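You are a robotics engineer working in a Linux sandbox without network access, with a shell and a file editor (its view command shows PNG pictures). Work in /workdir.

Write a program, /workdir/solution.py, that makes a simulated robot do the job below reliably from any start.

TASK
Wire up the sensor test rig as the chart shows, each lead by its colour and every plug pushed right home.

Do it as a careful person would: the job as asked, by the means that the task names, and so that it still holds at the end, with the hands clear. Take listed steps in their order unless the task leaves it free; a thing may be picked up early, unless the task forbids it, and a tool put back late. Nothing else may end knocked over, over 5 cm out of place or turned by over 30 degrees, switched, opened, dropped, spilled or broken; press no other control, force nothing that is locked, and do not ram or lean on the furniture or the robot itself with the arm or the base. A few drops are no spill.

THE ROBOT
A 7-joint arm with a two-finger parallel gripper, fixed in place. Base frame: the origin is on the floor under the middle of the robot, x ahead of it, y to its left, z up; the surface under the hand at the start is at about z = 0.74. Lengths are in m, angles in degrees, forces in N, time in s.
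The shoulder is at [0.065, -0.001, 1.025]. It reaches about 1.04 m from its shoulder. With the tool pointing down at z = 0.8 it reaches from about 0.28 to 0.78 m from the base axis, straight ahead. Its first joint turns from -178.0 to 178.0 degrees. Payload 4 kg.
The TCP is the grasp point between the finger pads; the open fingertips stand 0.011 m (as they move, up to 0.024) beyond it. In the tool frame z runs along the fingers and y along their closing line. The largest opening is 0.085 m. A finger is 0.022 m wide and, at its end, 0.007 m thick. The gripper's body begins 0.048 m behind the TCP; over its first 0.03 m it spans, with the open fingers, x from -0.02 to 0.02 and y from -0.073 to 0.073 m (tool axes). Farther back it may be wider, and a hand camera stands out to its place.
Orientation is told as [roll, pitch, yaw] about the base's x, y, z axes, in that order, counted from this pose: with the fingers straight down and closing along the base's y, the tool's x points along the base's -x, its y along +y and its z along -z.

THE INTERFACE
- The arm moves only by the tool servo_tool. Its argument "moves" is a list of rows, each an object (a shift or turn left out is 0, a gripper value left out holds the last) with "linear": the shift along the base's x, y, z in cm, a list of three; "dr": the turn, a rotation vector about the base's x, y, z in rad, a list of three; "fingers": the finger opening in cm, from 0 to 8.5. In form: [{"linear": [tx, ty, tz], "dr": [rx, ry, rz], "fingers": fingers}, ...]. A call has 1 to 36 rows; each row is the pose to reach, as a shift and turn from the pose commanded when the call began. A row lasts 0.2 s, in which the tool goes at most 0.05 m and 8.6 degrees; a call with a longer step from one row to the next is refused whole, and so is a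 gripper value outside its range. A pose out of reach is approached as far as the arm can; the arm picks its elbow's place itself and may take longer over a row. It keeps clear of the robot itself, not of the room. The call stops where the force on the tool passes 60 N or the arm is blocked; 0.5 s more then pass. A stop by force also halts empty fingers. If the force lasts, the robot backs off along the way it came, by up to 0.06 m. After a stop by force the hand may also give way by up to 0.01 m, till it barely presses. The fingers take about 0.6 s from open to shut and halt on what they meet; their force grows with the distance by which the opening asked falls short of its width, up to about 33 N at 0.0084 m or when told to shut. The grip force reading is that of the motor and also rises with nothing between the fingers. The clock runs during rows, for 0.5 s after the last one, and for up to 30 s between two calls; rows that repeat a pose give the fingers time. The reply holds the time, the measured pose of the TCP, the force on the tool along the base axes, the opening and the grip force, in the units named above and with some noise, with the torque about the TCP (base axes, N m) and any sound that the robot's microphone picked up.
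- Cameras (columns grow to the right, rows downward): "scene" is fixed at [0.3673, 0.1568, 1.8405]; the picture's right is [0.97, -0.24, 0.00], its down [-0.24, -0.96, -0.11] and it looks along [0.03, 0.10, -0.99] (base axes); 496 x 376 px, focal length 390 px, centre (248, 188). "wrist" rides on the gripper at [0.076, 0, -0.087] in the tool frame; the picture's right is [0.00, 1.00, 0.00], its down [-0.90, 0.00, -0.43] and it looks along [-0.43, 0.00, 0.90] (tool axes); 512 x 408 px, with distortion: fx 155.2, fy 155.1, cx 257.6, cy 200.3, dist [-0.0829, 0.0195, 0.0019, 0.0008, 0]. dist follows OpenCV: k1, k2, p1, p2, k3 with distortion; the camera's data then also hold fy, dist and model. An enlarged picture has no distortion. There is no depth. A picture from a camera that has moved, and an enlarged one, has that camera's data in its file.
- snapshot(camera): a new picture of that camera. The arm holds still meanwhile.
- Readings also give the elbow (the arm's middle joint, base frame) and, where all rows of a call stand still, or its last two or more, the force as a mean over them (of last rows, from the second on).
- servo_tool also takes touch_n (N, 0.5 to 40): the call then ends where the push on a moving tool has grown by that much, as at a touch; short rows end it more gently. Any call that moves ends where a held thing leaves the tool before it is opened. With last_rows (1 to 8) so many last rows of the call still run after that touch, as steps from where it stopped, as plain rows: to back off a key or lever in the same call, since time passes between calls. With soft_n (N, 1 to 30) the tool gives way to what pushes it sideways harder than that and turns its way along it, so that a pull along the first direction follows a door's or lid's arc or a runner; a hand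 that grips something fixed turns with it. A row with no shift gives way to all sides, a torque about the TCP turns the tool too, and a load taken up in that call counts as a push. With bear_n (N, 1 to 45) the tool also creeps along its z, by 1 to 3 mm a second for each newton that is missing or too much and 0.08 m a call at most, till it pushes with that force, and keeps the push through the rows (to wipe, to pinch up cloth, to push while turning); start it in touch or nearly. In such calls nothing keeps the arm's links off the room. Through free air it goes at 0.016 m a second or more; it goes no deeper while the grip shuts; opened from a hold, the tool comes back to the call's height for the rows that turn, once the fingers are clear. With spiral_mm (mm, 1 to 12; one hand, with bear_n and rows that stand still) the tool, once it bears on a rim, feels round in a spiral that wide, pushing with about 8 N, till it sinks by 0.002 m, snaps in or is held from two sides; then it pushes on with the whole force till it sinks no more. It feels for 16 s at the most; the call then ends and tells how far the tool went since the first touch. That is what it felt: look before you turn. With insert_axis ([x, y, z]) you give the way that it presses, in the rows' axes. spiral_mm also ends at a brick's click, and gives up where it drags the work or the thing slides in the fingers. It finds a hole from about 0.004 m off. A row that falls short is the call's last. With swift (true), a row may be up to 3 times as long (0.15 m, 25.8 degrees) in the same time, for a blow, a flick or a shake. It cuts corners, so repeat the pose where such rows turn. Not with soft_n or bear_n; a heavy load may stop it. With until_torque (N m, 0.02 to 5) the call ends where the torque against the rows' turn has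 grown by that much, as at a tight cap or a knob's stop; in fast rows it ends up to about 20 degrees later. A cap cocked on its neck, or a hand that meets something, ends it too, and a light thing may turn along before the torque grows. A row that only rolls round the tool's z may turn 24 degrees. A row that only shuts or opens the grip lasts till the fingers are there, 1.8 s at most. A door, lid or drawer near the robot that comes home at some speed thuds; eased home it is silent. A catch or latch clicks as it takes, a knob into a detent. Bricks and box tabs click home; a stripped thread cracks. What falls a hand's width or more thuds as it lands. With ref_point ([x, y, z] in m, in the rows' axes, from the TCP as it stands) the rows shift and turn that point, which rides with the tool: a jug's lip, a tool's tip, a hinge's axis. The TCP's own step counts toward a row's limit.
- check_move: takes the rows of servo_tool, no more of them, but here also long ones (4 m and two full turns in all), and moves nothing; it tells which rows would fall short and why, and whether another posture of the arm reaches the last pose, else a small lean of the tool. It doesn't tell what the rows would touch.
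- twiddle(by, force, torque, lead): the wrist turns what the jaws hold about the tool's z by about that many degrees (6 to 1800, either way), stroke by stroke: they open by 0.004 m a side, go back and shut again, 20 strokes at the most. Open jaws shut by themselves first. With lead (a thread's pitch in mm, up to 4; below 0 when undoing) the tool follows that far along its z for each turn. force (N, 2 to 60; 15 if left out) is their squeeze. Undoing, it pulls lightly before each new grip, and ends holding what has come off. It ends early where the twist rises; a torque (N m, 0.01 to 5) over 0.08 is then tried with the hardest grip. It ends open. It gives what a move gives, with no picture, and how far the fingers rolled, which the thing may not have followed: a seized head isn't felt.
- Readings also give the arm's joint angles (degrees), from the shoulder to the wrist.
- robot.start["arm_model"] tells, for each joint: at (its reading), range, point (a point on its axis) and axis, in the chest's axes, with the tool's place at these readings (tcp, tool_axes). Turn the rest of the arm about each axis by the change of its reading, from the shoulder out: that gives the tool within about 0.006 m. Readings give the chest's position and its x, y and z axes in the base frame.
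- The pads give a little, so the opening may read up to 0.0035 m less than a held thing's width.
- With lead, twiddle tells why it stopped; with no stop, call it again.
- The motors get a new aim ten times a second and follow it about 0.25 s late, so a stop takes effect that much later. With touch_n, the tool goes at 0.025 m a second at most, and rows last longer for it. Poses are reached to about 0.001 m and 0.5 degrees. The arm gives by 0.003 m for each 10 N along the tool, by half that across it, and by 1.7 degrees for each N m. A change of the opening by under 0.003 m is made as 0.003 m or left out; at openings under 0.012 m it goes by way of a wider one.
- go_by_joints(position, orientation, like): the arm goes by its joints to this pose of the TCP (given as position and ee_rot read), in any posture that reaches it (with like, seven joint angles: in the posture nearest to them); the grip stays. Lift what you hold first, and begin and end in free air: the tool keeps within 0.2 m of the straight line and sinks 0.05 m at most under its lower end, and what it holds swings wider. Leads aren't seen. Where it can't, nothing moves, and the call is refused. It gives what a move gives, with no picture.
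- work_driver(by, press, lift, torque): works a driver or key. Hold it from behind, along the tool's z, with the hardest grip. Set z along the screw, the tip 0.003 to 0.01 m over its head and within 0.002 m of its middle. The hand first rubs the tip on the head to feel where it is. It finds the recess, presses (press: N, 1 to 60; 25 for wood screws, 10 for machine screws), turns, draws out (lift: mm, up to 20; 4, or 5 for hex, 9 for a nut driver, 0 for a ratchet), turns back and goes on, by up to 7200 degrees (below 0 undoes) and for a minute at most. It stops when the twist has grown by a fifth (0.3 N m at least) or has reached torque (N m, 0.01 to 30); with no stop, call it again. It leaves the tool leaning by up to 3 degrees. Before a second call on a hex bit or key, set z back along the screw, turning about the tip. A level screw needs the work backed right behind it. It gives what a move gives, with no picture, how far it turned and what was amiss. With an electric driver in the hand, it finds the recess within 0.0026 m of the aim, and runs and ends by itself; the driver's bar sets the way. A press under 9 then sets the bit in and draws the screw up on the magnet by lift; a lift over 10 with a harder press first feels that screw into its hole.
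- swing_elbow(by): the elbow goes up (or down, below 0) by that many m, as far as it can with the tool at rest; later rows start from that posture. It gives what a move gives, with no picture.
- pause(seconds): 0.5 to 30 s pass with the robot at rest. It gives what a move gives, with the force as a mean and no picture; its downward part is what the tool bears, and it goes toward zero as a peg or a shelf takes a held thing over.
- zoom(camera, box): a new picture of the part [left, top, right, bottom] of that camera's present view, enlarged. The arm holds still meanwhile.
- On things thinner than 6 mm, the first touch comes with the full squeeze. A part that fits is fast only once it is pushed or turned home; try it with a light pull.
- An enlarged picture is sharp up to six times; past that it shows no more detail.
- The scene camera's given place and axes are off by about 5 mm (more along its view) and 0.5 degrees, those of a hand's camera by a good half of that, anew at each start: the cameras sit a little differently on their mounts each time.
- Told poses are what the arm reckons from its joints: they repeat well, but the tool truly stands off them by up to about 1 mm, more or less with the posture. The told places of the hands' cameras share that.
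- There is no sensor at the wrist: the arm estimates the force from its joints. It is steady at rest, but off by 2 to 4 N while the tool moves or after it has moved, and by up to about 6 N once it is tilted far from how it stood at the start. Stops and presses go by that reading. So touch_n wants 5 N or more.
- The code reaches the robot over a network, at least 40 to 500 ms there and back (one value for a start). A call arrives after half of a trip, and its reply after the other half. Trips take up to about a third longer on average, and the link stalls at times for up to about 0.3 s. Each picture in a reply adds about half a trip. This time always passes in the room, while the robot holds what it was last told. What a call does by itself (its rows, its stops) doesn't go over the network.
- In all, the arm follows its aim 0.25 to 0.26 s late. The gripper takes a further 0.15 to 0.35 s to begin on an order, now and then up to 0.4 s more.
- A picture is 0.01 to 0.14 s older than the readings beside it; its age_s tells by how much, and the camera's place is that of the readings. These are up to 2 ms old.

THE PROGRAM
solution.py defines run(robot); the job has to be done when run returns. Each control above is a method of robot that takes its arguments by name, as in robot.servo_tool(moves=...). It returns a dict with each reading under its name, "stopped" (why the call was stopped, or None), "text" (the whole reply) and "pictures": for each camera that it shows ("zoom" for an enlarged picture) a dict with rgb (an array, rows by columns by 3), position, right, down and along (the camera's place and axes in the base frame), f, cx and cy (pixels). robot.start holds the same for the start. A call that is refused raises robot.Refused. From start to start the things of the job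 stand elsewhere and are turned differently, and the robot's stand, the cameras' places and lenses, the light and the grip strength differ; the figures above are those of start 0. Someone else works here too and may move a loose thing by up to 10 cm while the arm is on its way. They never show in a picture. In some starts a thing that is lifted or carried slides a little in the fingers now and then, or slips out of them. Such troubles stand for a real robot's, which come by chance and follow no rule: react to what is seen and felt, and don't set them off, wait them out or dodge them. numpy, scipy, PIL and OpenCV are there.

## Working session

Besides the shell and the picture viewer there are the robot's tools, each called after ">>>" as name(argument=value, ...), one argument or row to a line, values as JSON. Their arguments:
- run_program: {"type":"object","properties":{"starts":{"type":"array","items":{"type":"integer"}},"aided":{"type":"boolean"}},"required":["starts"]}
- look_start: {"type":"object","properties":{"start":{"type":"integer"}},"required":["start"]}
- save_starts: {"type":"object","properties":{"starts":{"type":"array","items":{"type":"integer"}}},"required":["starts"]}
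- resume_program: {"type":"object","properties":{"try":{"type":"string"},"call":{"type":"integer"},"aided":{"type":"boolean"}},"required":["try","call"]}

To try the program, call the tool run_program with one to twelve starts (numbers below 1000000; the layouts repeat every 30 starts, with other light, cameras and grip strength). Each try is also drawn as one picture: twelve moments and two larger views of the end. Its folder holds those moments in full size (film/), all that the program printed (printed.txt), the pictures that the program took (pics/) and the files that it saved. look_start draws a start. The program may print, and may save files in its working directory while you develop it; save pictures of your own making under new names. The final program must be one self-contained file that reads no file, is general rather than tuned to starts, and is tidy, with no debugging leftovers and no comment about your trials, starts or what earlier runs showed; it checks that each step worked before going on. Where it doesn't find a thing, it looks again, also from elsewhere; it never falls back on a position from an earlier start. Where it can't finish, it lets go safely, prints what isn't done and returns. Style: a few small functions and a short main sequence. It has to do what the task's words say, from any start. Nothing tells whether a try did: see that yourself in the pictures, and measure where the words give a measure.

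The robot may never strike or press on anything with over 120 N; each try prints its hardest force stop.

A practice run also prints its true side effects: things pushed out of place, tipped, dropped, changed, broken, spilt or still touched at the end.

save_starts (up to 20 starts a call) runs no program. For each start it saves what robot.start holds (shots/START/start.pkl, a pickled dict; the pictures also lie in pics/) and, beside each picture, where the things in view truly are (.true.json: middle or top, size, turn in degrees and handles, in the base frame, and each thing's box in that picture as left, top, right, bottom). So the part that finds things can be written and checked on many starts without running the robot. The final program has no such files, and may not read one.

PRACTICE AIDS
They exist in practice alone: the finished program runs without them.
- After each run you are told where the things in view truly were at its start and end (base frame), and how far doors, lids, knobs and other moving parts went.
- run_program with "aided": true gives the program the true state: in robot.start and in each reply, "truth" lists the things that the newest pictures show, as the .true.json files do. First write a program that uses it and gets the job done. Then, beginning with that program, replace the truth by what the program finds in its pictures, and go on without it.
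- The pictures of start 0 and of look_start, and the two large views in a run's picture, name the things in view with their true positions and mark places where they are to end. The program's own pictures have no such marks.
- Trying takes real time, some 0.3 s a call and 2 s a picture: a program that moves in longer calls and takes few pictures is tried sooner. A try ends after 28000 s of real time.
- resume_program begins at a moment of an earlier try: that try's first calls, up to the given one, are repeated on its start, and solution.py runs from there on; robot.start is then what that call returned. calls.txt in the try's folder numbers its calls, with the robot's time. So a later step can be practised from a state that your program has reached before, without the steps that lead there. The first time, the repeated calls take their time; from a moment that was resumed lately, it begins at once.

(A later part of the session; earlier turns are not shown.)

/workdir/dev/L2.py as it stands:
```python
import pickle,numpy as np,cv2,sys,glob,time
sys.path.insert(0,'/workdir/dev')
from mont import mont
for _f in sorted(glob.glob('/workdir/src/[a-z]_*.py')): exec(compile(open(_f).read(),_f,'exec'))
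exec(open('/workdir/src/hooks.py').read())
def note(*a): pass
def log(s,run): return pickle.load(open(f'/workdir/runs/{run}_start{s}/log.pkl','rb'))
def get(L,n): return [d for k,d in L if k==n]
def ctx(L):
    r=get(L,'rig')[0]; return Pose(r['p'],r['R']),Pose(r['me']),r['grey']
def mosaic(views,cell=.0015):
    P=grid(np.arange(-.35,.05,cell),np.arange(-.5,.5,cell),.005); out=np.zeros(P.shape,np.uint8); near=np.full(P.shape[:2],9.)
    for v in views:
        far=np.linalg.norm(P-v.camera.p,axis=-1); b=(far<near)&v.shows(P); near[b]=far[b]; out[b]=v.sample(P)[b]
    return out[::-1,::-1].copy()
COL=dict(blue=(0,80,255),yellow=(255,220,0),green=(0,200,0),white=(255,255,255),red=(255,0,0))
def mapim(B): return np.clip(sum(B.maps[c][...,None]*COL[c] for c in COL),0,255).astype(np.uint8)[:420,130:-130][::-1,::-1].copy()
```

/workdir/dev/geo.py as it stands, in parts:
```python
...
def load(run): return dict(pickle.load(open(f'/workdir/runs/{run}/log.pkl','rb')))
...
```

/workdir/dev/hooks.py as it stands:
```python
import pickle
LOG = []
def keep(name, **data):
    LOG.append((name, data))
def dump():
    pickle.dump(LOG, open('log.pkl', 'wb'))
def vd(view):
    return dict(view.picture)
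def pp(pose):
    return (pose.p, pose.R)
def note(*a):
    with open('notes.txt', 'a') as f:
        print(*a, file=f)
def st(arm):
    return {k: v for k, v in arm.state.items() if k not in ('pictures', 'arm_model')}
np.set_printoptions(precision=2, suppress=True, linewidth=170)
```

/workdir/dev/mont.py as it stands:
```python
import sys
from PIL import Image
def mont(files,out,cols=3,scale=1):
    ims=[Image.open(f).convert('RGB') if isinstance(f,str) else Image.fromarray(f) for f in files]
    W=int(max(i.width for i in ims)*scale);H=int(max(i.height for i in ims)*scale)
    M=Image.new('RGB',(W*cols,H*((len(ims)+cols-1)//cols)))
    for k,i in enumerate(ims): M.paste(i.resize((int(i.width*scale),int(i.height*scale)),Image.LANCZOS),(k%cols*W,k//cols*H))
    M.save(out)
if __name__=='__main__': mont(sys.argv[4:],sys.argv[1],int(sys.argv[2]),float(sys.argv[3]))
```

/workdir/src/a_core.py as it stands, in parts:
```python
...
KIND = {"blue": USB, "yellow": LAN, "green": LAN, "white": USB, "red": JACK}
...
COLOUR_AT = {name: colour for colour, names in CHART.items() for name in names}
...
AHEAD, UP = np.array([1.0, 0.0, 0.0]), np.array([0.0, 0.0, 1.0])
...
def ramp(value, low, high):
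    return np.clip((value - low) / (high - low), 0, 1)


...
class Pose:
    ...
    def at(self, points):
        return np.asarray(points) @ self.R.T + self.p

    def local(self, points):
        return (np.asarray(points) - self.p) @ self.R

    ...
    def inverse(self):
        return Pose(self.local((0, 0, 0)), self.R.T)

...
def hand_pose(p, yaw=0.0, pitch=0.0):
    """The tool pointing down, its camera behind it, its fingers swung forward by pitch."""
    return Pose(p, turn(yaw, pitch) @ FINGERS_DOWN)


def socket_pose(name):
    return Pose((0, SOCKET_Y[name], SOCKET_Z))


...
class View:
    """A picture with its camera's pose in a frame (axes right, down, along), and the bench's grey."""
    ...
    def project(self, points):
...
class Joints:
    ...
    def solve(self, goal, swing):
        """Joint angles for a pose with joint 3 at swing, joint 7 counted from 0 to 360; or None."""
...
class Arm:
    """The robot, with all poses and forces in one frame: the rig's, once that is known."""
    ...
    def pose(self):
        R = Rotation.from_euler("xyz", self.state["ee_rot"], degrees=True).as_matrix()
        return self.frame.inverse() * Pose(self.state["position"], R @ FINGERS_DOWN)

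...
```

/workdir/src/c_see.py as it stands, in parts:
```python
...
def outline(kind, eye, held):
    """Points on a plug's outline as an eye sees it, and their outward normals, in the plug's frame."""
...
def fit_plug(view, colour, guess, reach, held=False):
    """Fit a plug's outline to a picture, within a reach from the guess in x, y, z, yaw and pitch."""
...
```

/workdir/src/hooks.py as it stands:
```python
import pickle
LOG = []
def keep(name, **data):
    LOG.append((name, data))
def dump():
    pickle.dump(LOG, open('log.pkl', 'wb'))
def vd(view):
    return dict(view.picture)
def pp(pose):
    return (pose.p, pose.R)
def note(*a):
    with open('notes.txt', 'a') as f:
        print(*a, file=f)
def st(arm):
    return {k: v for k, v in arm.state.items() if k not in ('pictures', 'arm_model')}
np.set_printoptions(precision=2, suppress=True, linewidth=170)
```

View /tmp/a.png

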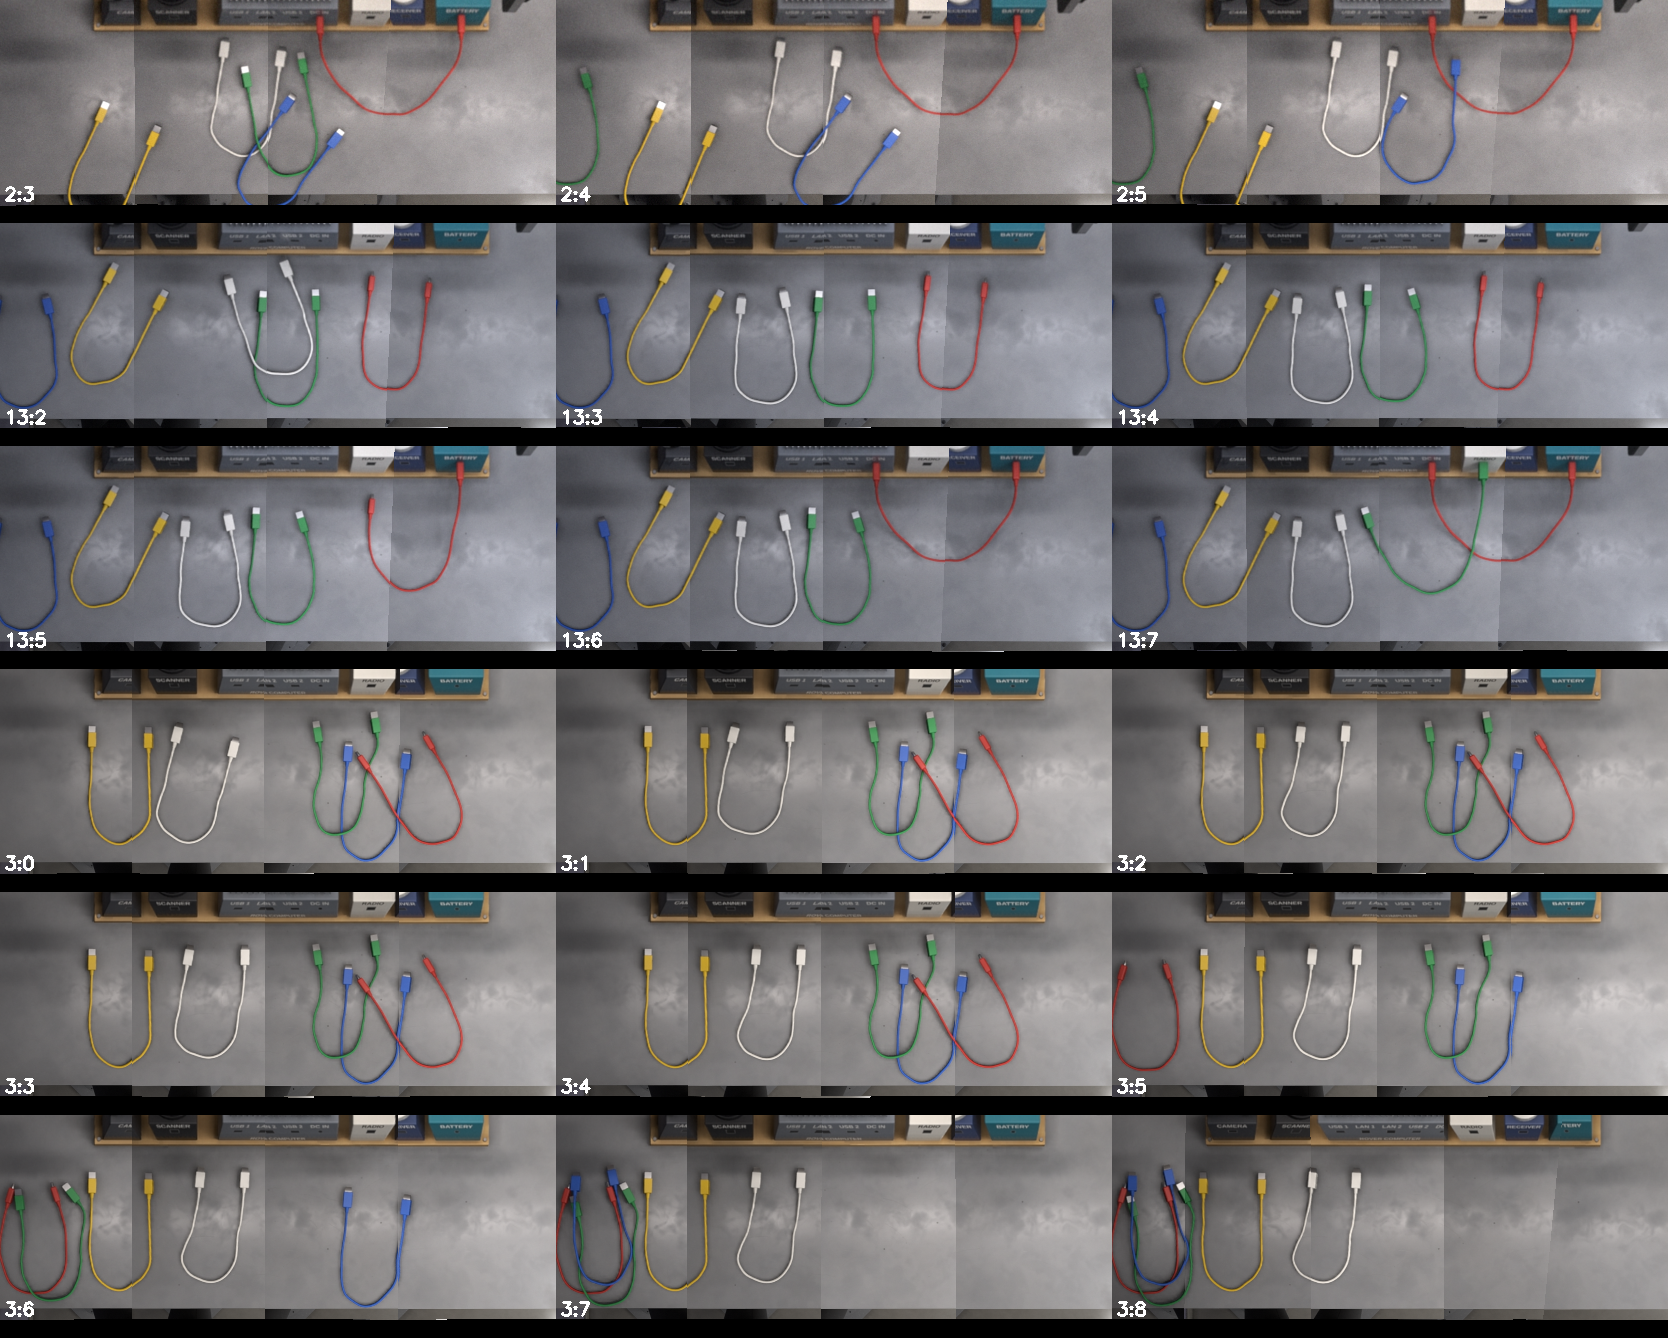

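```bash
cd /workdir; cat > dev/ih.py <<'E'
exec(open('/workdir/dev/L2.py').read())
run=sys.argv[1]; ims=[]
for s in sys.argv[2:]:
    L=log(s,run); rig,me,grey=ctx(L); out=[]
    for d in get(L,'inhand'):
        g,se=Pose(*d['guess']),Pose(*d['seen']); sl=g.inverse()*se
        out.append(f"{d['colour'][0]}({sl.p[0]*1e3:.1f},{sl.p[2]*1e3:.1f},{sl.pitch:.0f})")
    print(s,' '.join(out[:18]))
E
python dev/ih.py 011 0 1 2 3;python dev/ih.py 013 1 2 3 5 13; grep -n -E "seat RECEIVER|AGAIN" runs/013_start5/notes.txt | head -8; grep -n -B7 -A6 -E "passe|60" runs/013_start3/notes.txt | grep -v "^.*loose" | grep -E -B6 -A5 "stopped in" | cut -c1-170 | tail -5; grep -n -E "LEAD|move|TROUBLE|AGAIN|tug" runs/013_start3/notes.txt | sed -n '36,64p' | cut -c1-130
```

```text
0 g(2.2,-1.2,1) g(2.1,-1.0,2) w(2.3,-1.4,-6) w(1.0,0.4,-2) y(1.7,-0.4,2) y(2.0,-1.1,1) b(-0.1,0.1,1) b(0.1,0.1,1) r(1.8,0.1,5) r(0.4,0.0,4)
1 g(0.1,-0.3,1) g(1.4,-0.9,4) y(1.4,-1.6,2) y(-0.1,-0.6,1)
2 w(6.7,-3.6,-0) w(0.5,0.6,-0) w(2.3,-0.6,-7) b(0.9,0.3,1) b(1.4,-0.4,2) g(2.6,-1.0,1) g(2.4,-0.7,2) y(2.2,-0.7,3) y(1.8,-0.6,2) r(0.8,-0.5,4) r(2.9,-1.4,-2)
3 y(1.0,0.4,-0) y(0.7,-0.2,1) b(-0.9,0.3,1) b(-1.0,0.7,-0)
1 g(1.7,-1.0,2) g(1.4,-0.9,3) w(0.3,0.3,1) w(0.5,-0.7,-1) r(1.7,-0.3,4) r(2.9,-0.9,-3) y(2.6,-0.4,2) y(0.8,-0.6,1) b(0.1,0.0,2) b(-0.6,-0.8,1)
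2 r(1.6,-0.6,4) r(1.8,-0.6,3) b(1.1,-1.4,-11) b(1.8,-1.6,-10) b(0.8,-0.3,1) b(1.1,-0.4,2) w(5.3,-3.6,-4) w(2.7,-1.4,-9) w(2.5,-1.8,-10) w(5.4,-3.3,-3) w(4.3,-2.3,-5) w(2.2,-1.4,-9) w(5.4,-3.4,-4) w(5.3,-3.9,-4) w(5.3,-3.6,-3) w(5.2,-3.8,-3) w(5.9,-3.2,-2) w(5.4,-4.1,-1)
3 w(-0.5,0.8,-1) w(-0.5,0.9,2) g(1.0,-0.2,0) g(1.3,0.6,-0) b(-0.6,1.4,-0) b(-0.6,0.4,1) r(-1.0,0.2,-1) r(-1.5,1.7,-0) y(-0.3,0.6,1)
5 g(2.4,-0.8,2) g(1.8,-1.0,2) r(1.3,-0.8,3) r(1.6,-0.5,4) w(0.6,0.3,-0) y(2.7,-0.4,2) y(1.7,-1.2,2) b(1.0,0.1,1) b(1.0,0.4,1)
13 r(1.4,0.1,2) r(2.5,-0.4,3) g(2.4,-0.9,1) g(2.7,-0.4,2) w(5.4,-3.5,-1) w(5.3,-2.9,-2) w(5.4,-2.3,2) w(5.4,-2.9,-1) w(1.6,0.1,-0) w(1.4,-0.0,0) y(2.4,-0.9,1) y(2.4,-0.7,1) b(0.8,0.4,1) b(1.1,0.5,-0)
90:AGAIN b0.97 b0.66 y0.90 y0.89 w0.98 w0.87
99:  seat RECEIVER 0.43 [0.67 0.21 0.  ]
111:AGAIN b0.98 b0.69 y0.91 y0.89 w0.96 w0.50
120:  seat RECEIVER 0.42 [0.83 0.06 0.  ]
131:AGAIN b0.96 b0.92 y0.90 y0.89 w0.94 w0.49
140:  seat RECEIVER 0.41 [0.43 0.13 0.  ]
153:AGAIN b0.96 b0.91 y0.90 w0.93 w0.50
162:  seat RECEIVER 0.42 [0.48 0.29 0.  ]
181: tug blue [-44.48 401.62] 11
187:LEAD blue False None
188: move blue [-120.31  356.92] 25 -> [-55. 180.] cost -1.9 pitch 15 t 1555.8
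196:LEAD blue False None
197: move blue [-67.28 465.  ] 40 -> [-55. 280.] cost -1.4 pitch 0 t 1630.5
200: TROUBLE something is in the way of the fingers at the blue plug
203:LEAD blue False None
204: move blue [-66.28 465.  ] 40 -> CAMERA cost -9.8 pitch 15 t 1689.3
213:LEAD blue False None
214: move blue [-56.48 174.38] -15 -> USB 1 cost -9.8 pitch 15 t 1768.2
224:LEAD red False -0.28
229: TROUBLE the cord slipped out of the fingers
232:LEAD red False None
233: move red [ -79.31 -310.38] 20 -> BATTERY cost -9.9 pitch 15 t 1948.7
242:LEAD red False None
243: move red [ -71.96 -247.49] -15 -> DC IN cost -9.8 pitch 15 t 2019.8
253:LEAD yellow False 0.16
254: move yellow [-66.43 337.4 ] 35 -> SCANNER cost -9.9 pitch 15 t 2097.3
263:LEAD yellow False None
264: tug yellow [-51.31  45.55] 2
267: TROUBLE the fingers did not close on the cord
269:LEAD yellow False None
270: tug yellow [-50.31  46.55] 2
273: TROUBLE the fingers did not close on the cord
275:LEAD yellow False None
276: tug yellow [-50.31  47.55] 2
279: TROUBLE the fingers did not close on the cord
281:LEAD yellow False None
282: tug yellow [-50.31  47.55] 2
```

```bash
cd /workdir; cat > dev/ih2.py <<'E'
exec(open('/workdir/dev/L2.py').read())
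def box(im,v,pose,kind,col):
    pts,_=outline(kind,pose.local(v.camera.p),False)
    for q in v.project(pose.at(pts)): cv2.circle(im,(int(q[0]),int(q[1])),1,col,-1)
ims=[]
for run,s,k in (('013',2,2),('013',2,6),('013',2,7),('013',13,4),('013',13,8),('013',13,2)):
    L=log(s,run); rig,me,grey=ctx(L); d=get(L,'inhand')[k]; v=View(d['pic'],rig,me,grey); im=v.rgb.copy()
    box(im,v,Pose(*d['guess']),KIND[d['colour']],(255,0,255)); box(im,v,Pose(*d['seen']),KIND[d['colour']],(0,255,255)); ims.append(im)
L=log(5,'013'); rig,me,grey=ctx(L); ims+= [d['pic']['rgb'] for d in get(L,'seated') if d['socket']=='RECEIVER'][:1]
L=log(3,'013'); ims+= [d['pic']['rgb'] for d in get(L,'seated') if d['socket']=='SCANNER'][-1:]
ims.append(get(L,'survey')[-1]['pics'][1]['rgb'])
mont(ims,'/tmp/a.png',3,1)
E
python dev/ih2.py; grep -n -i "60 N\|force" runs/013_start3/calls.txt | head -3; grep -n "passed\|over 60\|60 N" runs/013_start3/notes.txt | head; grep -E "stopped|blocked" runs/013_start3/notes.txt | sed -E 's/row [0-9]+//; s/\[.*//; s/ -?[0-9.]+ *$//' | sort | uniq -c
```

```text
      1   down stopped in : the force on the tool changed by as much as was asked; the commanded pose now lies on the row's line, as far along as the tool got 
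      9   push stopped in : the force on the tool changed by as much as was asked; the commanded pose now lies on the row's line, as far along as the tool got snap
```

View /tmp/a.png

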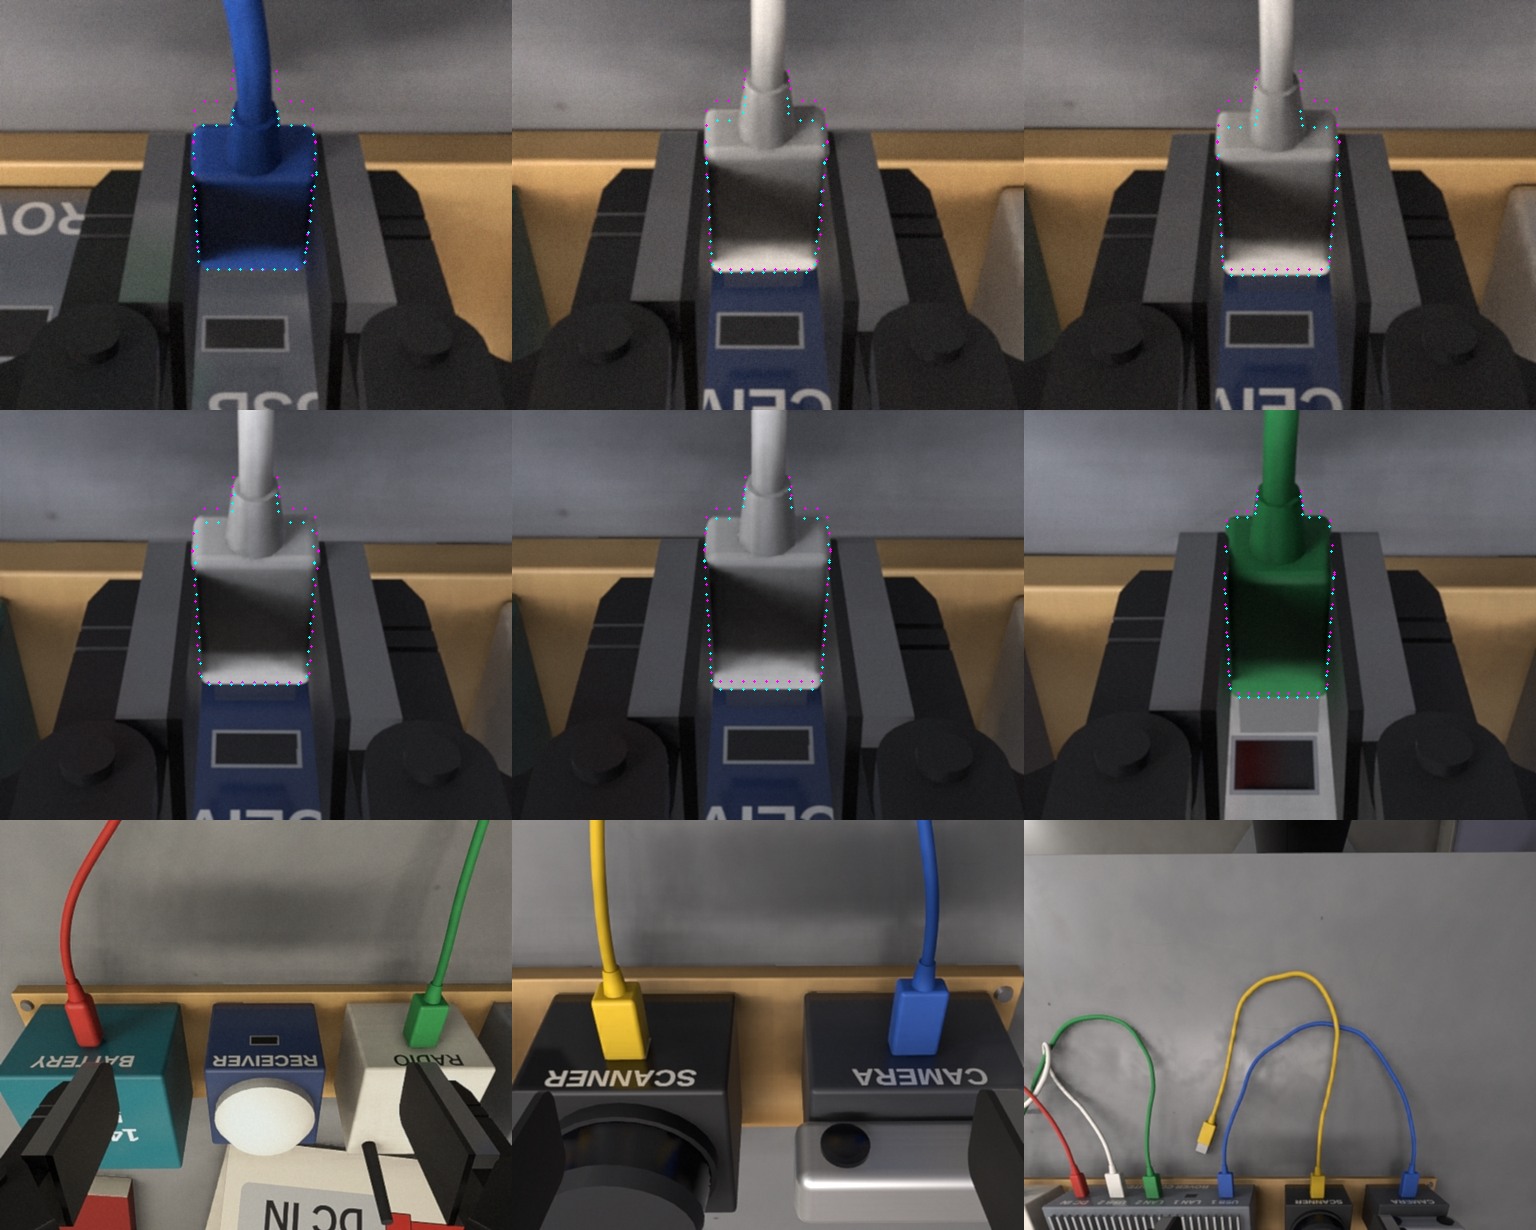

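```bash
cd /workdir; head -3 runs/013_start3/calls.txt | cut -c1-200; grep -n -i -E "stop|block" runs/013_start3/calls.txt | head -5 | cut -c1-250; grep -E "  down" runs/013_start3/notes.txt | cut -c1-100 | awk '{print}' | sed -n '8,22p'; grep -h " seat " runs/01[13]_start*/notes.txt | awk '{n=$2; i=3; if ($3 ~ /^[12]$|IN/) {n=$2$3; i=4}; f=$i; b=int(f*10)/10; c[n" "b]++} END{for(k in c) print k, c[k]}' | sort | awk '{a[$1]=a[$1]" "$2":"$3} END{for(k in a) print k,a[k]}'
cat > dev/t17.py <<'E'
exec(open('/workdir/dev/L2.py').read())
class Rb: pass
rb=Rb(); rb.start=pickle.load(open('/workdir/shots/3/start.pkl','rb')); arm=Arm(rb)
print(arm.joints.limits.tolist())
for r in (.26,.25,.24,.23,.22,.21,.2):
    print(r,[arm.joints.solve(hand_pose((.065+r,0,.765),90),sw) for sw in (0,30)])
E
python dev/t17.py
```

```text
1 1.6 s servo_tool
2 1.6 s snapshot
3 3.3 s servo_tool
  down None [-0.19  0.1   0.1 ] [0.9 0.7 0.8]
  down None [-0.1  -0.1   0.03] [ 0.3 -0.2  0.5]
  down None [-0.72 -0.12 -0.17] [ 0.2 -0.5 -0.1]
  down None [ 0.19 -0.01  0.23] [0.5 0.6 0.3]
  down None [-0.31 -0.1  -0.3 ] [ 0.5 -0.4  0.9]
  down None [ 0.17  0.02 -0.1 ] [ 0.7 -0.5  1.1]
  down None [-0.74  0.12 -0.57] [0.1 0.8 0.8]
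  down None [ 0.26 -0.07  0.43] [ 1.  -1.   1.7]
  down None [ 0.01 -0.51  0.  ] [ 0.3 -0.3  1.4]
  down None [-0.33 -0.16  0.3 ] [ 0.4 -0.4  0.7]
  down None [ 0.26 -0.01  0.1 ] [-0.7  0.4  2.2]
  down None [0.19 0.33 0.2 ] [1.6 0.5 1.1]
  down None [ 0.85 -0.29  0.1 ] [0.8 0.6 1.6]
  down None [-0.43  0.63  0.3 ] [0.4 1.3 2.6]
  down None [0.09 0.8  1.23] [1.2 1.9 1.5]
SCANNER  0:7 0.3:2 0.4:9 0.5:8
BATTERY  0:3 0.6:2 0.7:13 0.8:7
USB1  0:10 0.5:5 0.6:3 0.7:1 0.8:7
LAN1  0:9 0.4:1 0.5:8 0.8:7
USB2  0.2:3 0.6:4 0.7:13 0.8:4
LAN2  0:4 0.5:1 0.6:12 0.7:1 0.8:7
DCIN  0:3 0.6:7 0.7:8 0.8:8
CAMERA  0:9 0.3:3 0.4:6 0.5:8
RECEIVER  0.3:3 0.4:9 0.7:3 0.8:8
RADIO  0:4 0.5:12 0.6:2 0.8:7
[[-175.0, 175.0], [-126.0, 126.0], [-175.0, 175.0], [2.0, 145.0], [-175.0, 175.0], [-117.0, 117.0], [-175.0, 175.0]]
0.26 [array([ -0.3 ,  31.09,   0.  , 140.18,   0.01,   8.74, 270.29]), array([ 22.05,  33.36,  30.  , 141.05, -60.6 ,  18.4 , 333.  ])]
0.25 [array([ -0.31,  30.79,   0.  , 141.97,   0.01,   7.25, 270.3 ]), None]
0.24 [None, None]
0.23 [None, None]
0.22 [None, None]
0.21 [None, None]
0.2 [None, None]
```

```bash
cd /workdir; cat > dev/t18.py <<'E'
exec(open('/workdir/dev/L2.py').read())
from collections import defaultdict
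old=likeness
def lit(view,colour):
    im=old(view,colour)
    if colour=='white': return im
    b=cv2.GaussianBlur(view.rgb.max(-1),(0,0),0.7).astype(np.float32)
    top=np.percentile(b[im>0.8],75) if (im>0.8).any() else 255
    return im*ramp(b/top,0.15,0.55)
R=defaultdict(list); W=[]
for run,s in (('011',0),('011',2),('013',1),('013',3),('013',5),('013',13),('013',2)):
    L=log(s,run); rig,me,grey=ctx(L); seen=set()
    for d in get(L,'seated'):
        v=View(d['pic'],rig,me,grey); near=v.camera.p[2]<0.2; key=(d['socket'],near)
        o=[]
        for f in (old,lit):
            if key in seen and not (not near and d is get(L,'seated')[-1]): continue
            likeness=f; p=fit_plug(v,COLOUR_AT[d['socket']],socket_pose(d['socket'])+-0.003*AHEAD,(0.006,0.002,0,4,0)); o+=[p.fit,p.pose.p[0]*1e3]
        if o and o[0]>0.1: R[key].append(o); seen.add(key)
    likeness=old
    for d in [d for d in get(L,'inhand') if d['colour']=='white'][:5]:
        v=View(d['pic'],rig,me,grey); g=Pose(*d['guess']); p=fit_plug(v,'white',g,(0,0,0.005,0,0),held=True); W.append(f"{g.local(p.pose.p)[2]*1e3:.1f}")
for k in sorted(R):
    a=np.array(R[k]); print(k,len(a),'old fit %.2f-%.2f x %.1f..%.1f'%(a[:,0].min(),a[:,0].max(),a[:,1].min(),a[:,1].max()),'| lit fit %.2f-%.2f x %.1f..%.1f'%(a[:,2].min(),a[:,2].max(),a[:,3].min(),a[:,3].max()))
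print(' '.join(W))
E
python dev/t18.py
```

```text
('BATTERY', np.True_) 7 old fit 0.86-0.88 x -0.4..2.0 | lit fit 0.81-0.84 x -0.5..2.0
('CAMERA', np.True_) 7 old fit 0.56-0.59 x 0.1..1.6 | lit fit 0.70-0.77 x 0.0..1.5
('DC IN', np.True_) 7 old fit 0.80-0.84 x -4.7..0.9 | lit fit 0.69-0.81 x -4.7..0.8
('LAN 1', np.True_) 5 old fit 0.80-0.84 x 0.3..1.3 | lit fit 0.78-0.80 x 0.3..1.3
('LAN 2', np.True_) 6 old fit 0.85-0.87 x 0.4..1.3 | lit fit 0.81-0.83 x 0.4..1.2
('RADIO', np.True_) 6 old fit 0.84-0.87 x 0.5..1.5 | lit fit 0.80-0.84 x 0.5..1.5
('RECEIVER', np.True_) 7 old fit 0.36-0.89 x 0.2..2.2 | lit fit 0.36-0.89 x 0.2..2.2
('SCANNER', np.True_) 6 old fit 0.52-0.55 x -1.4..0.8 | lit fit 0.73-0.77 x -1.6..0.9
('USB 1', np.True_) 7 old fit 0.77-0.83 x 0.3..1.4 | lit fit 0.76-0.81 x 0.3..1.4
('USB 2', np.True_) 7 old fit 0.21-0.84 x -5.2..1.0 | lit fit 0.21-0.84 x -5.2..1.0
0.7 1.4 1.1 1.1 1.7 0.3 0.0 0.6 0.3 0.9 0.4 1.2 1.8 1.4 1.6 0.3 0.9 0.5 0.5 0.9
```

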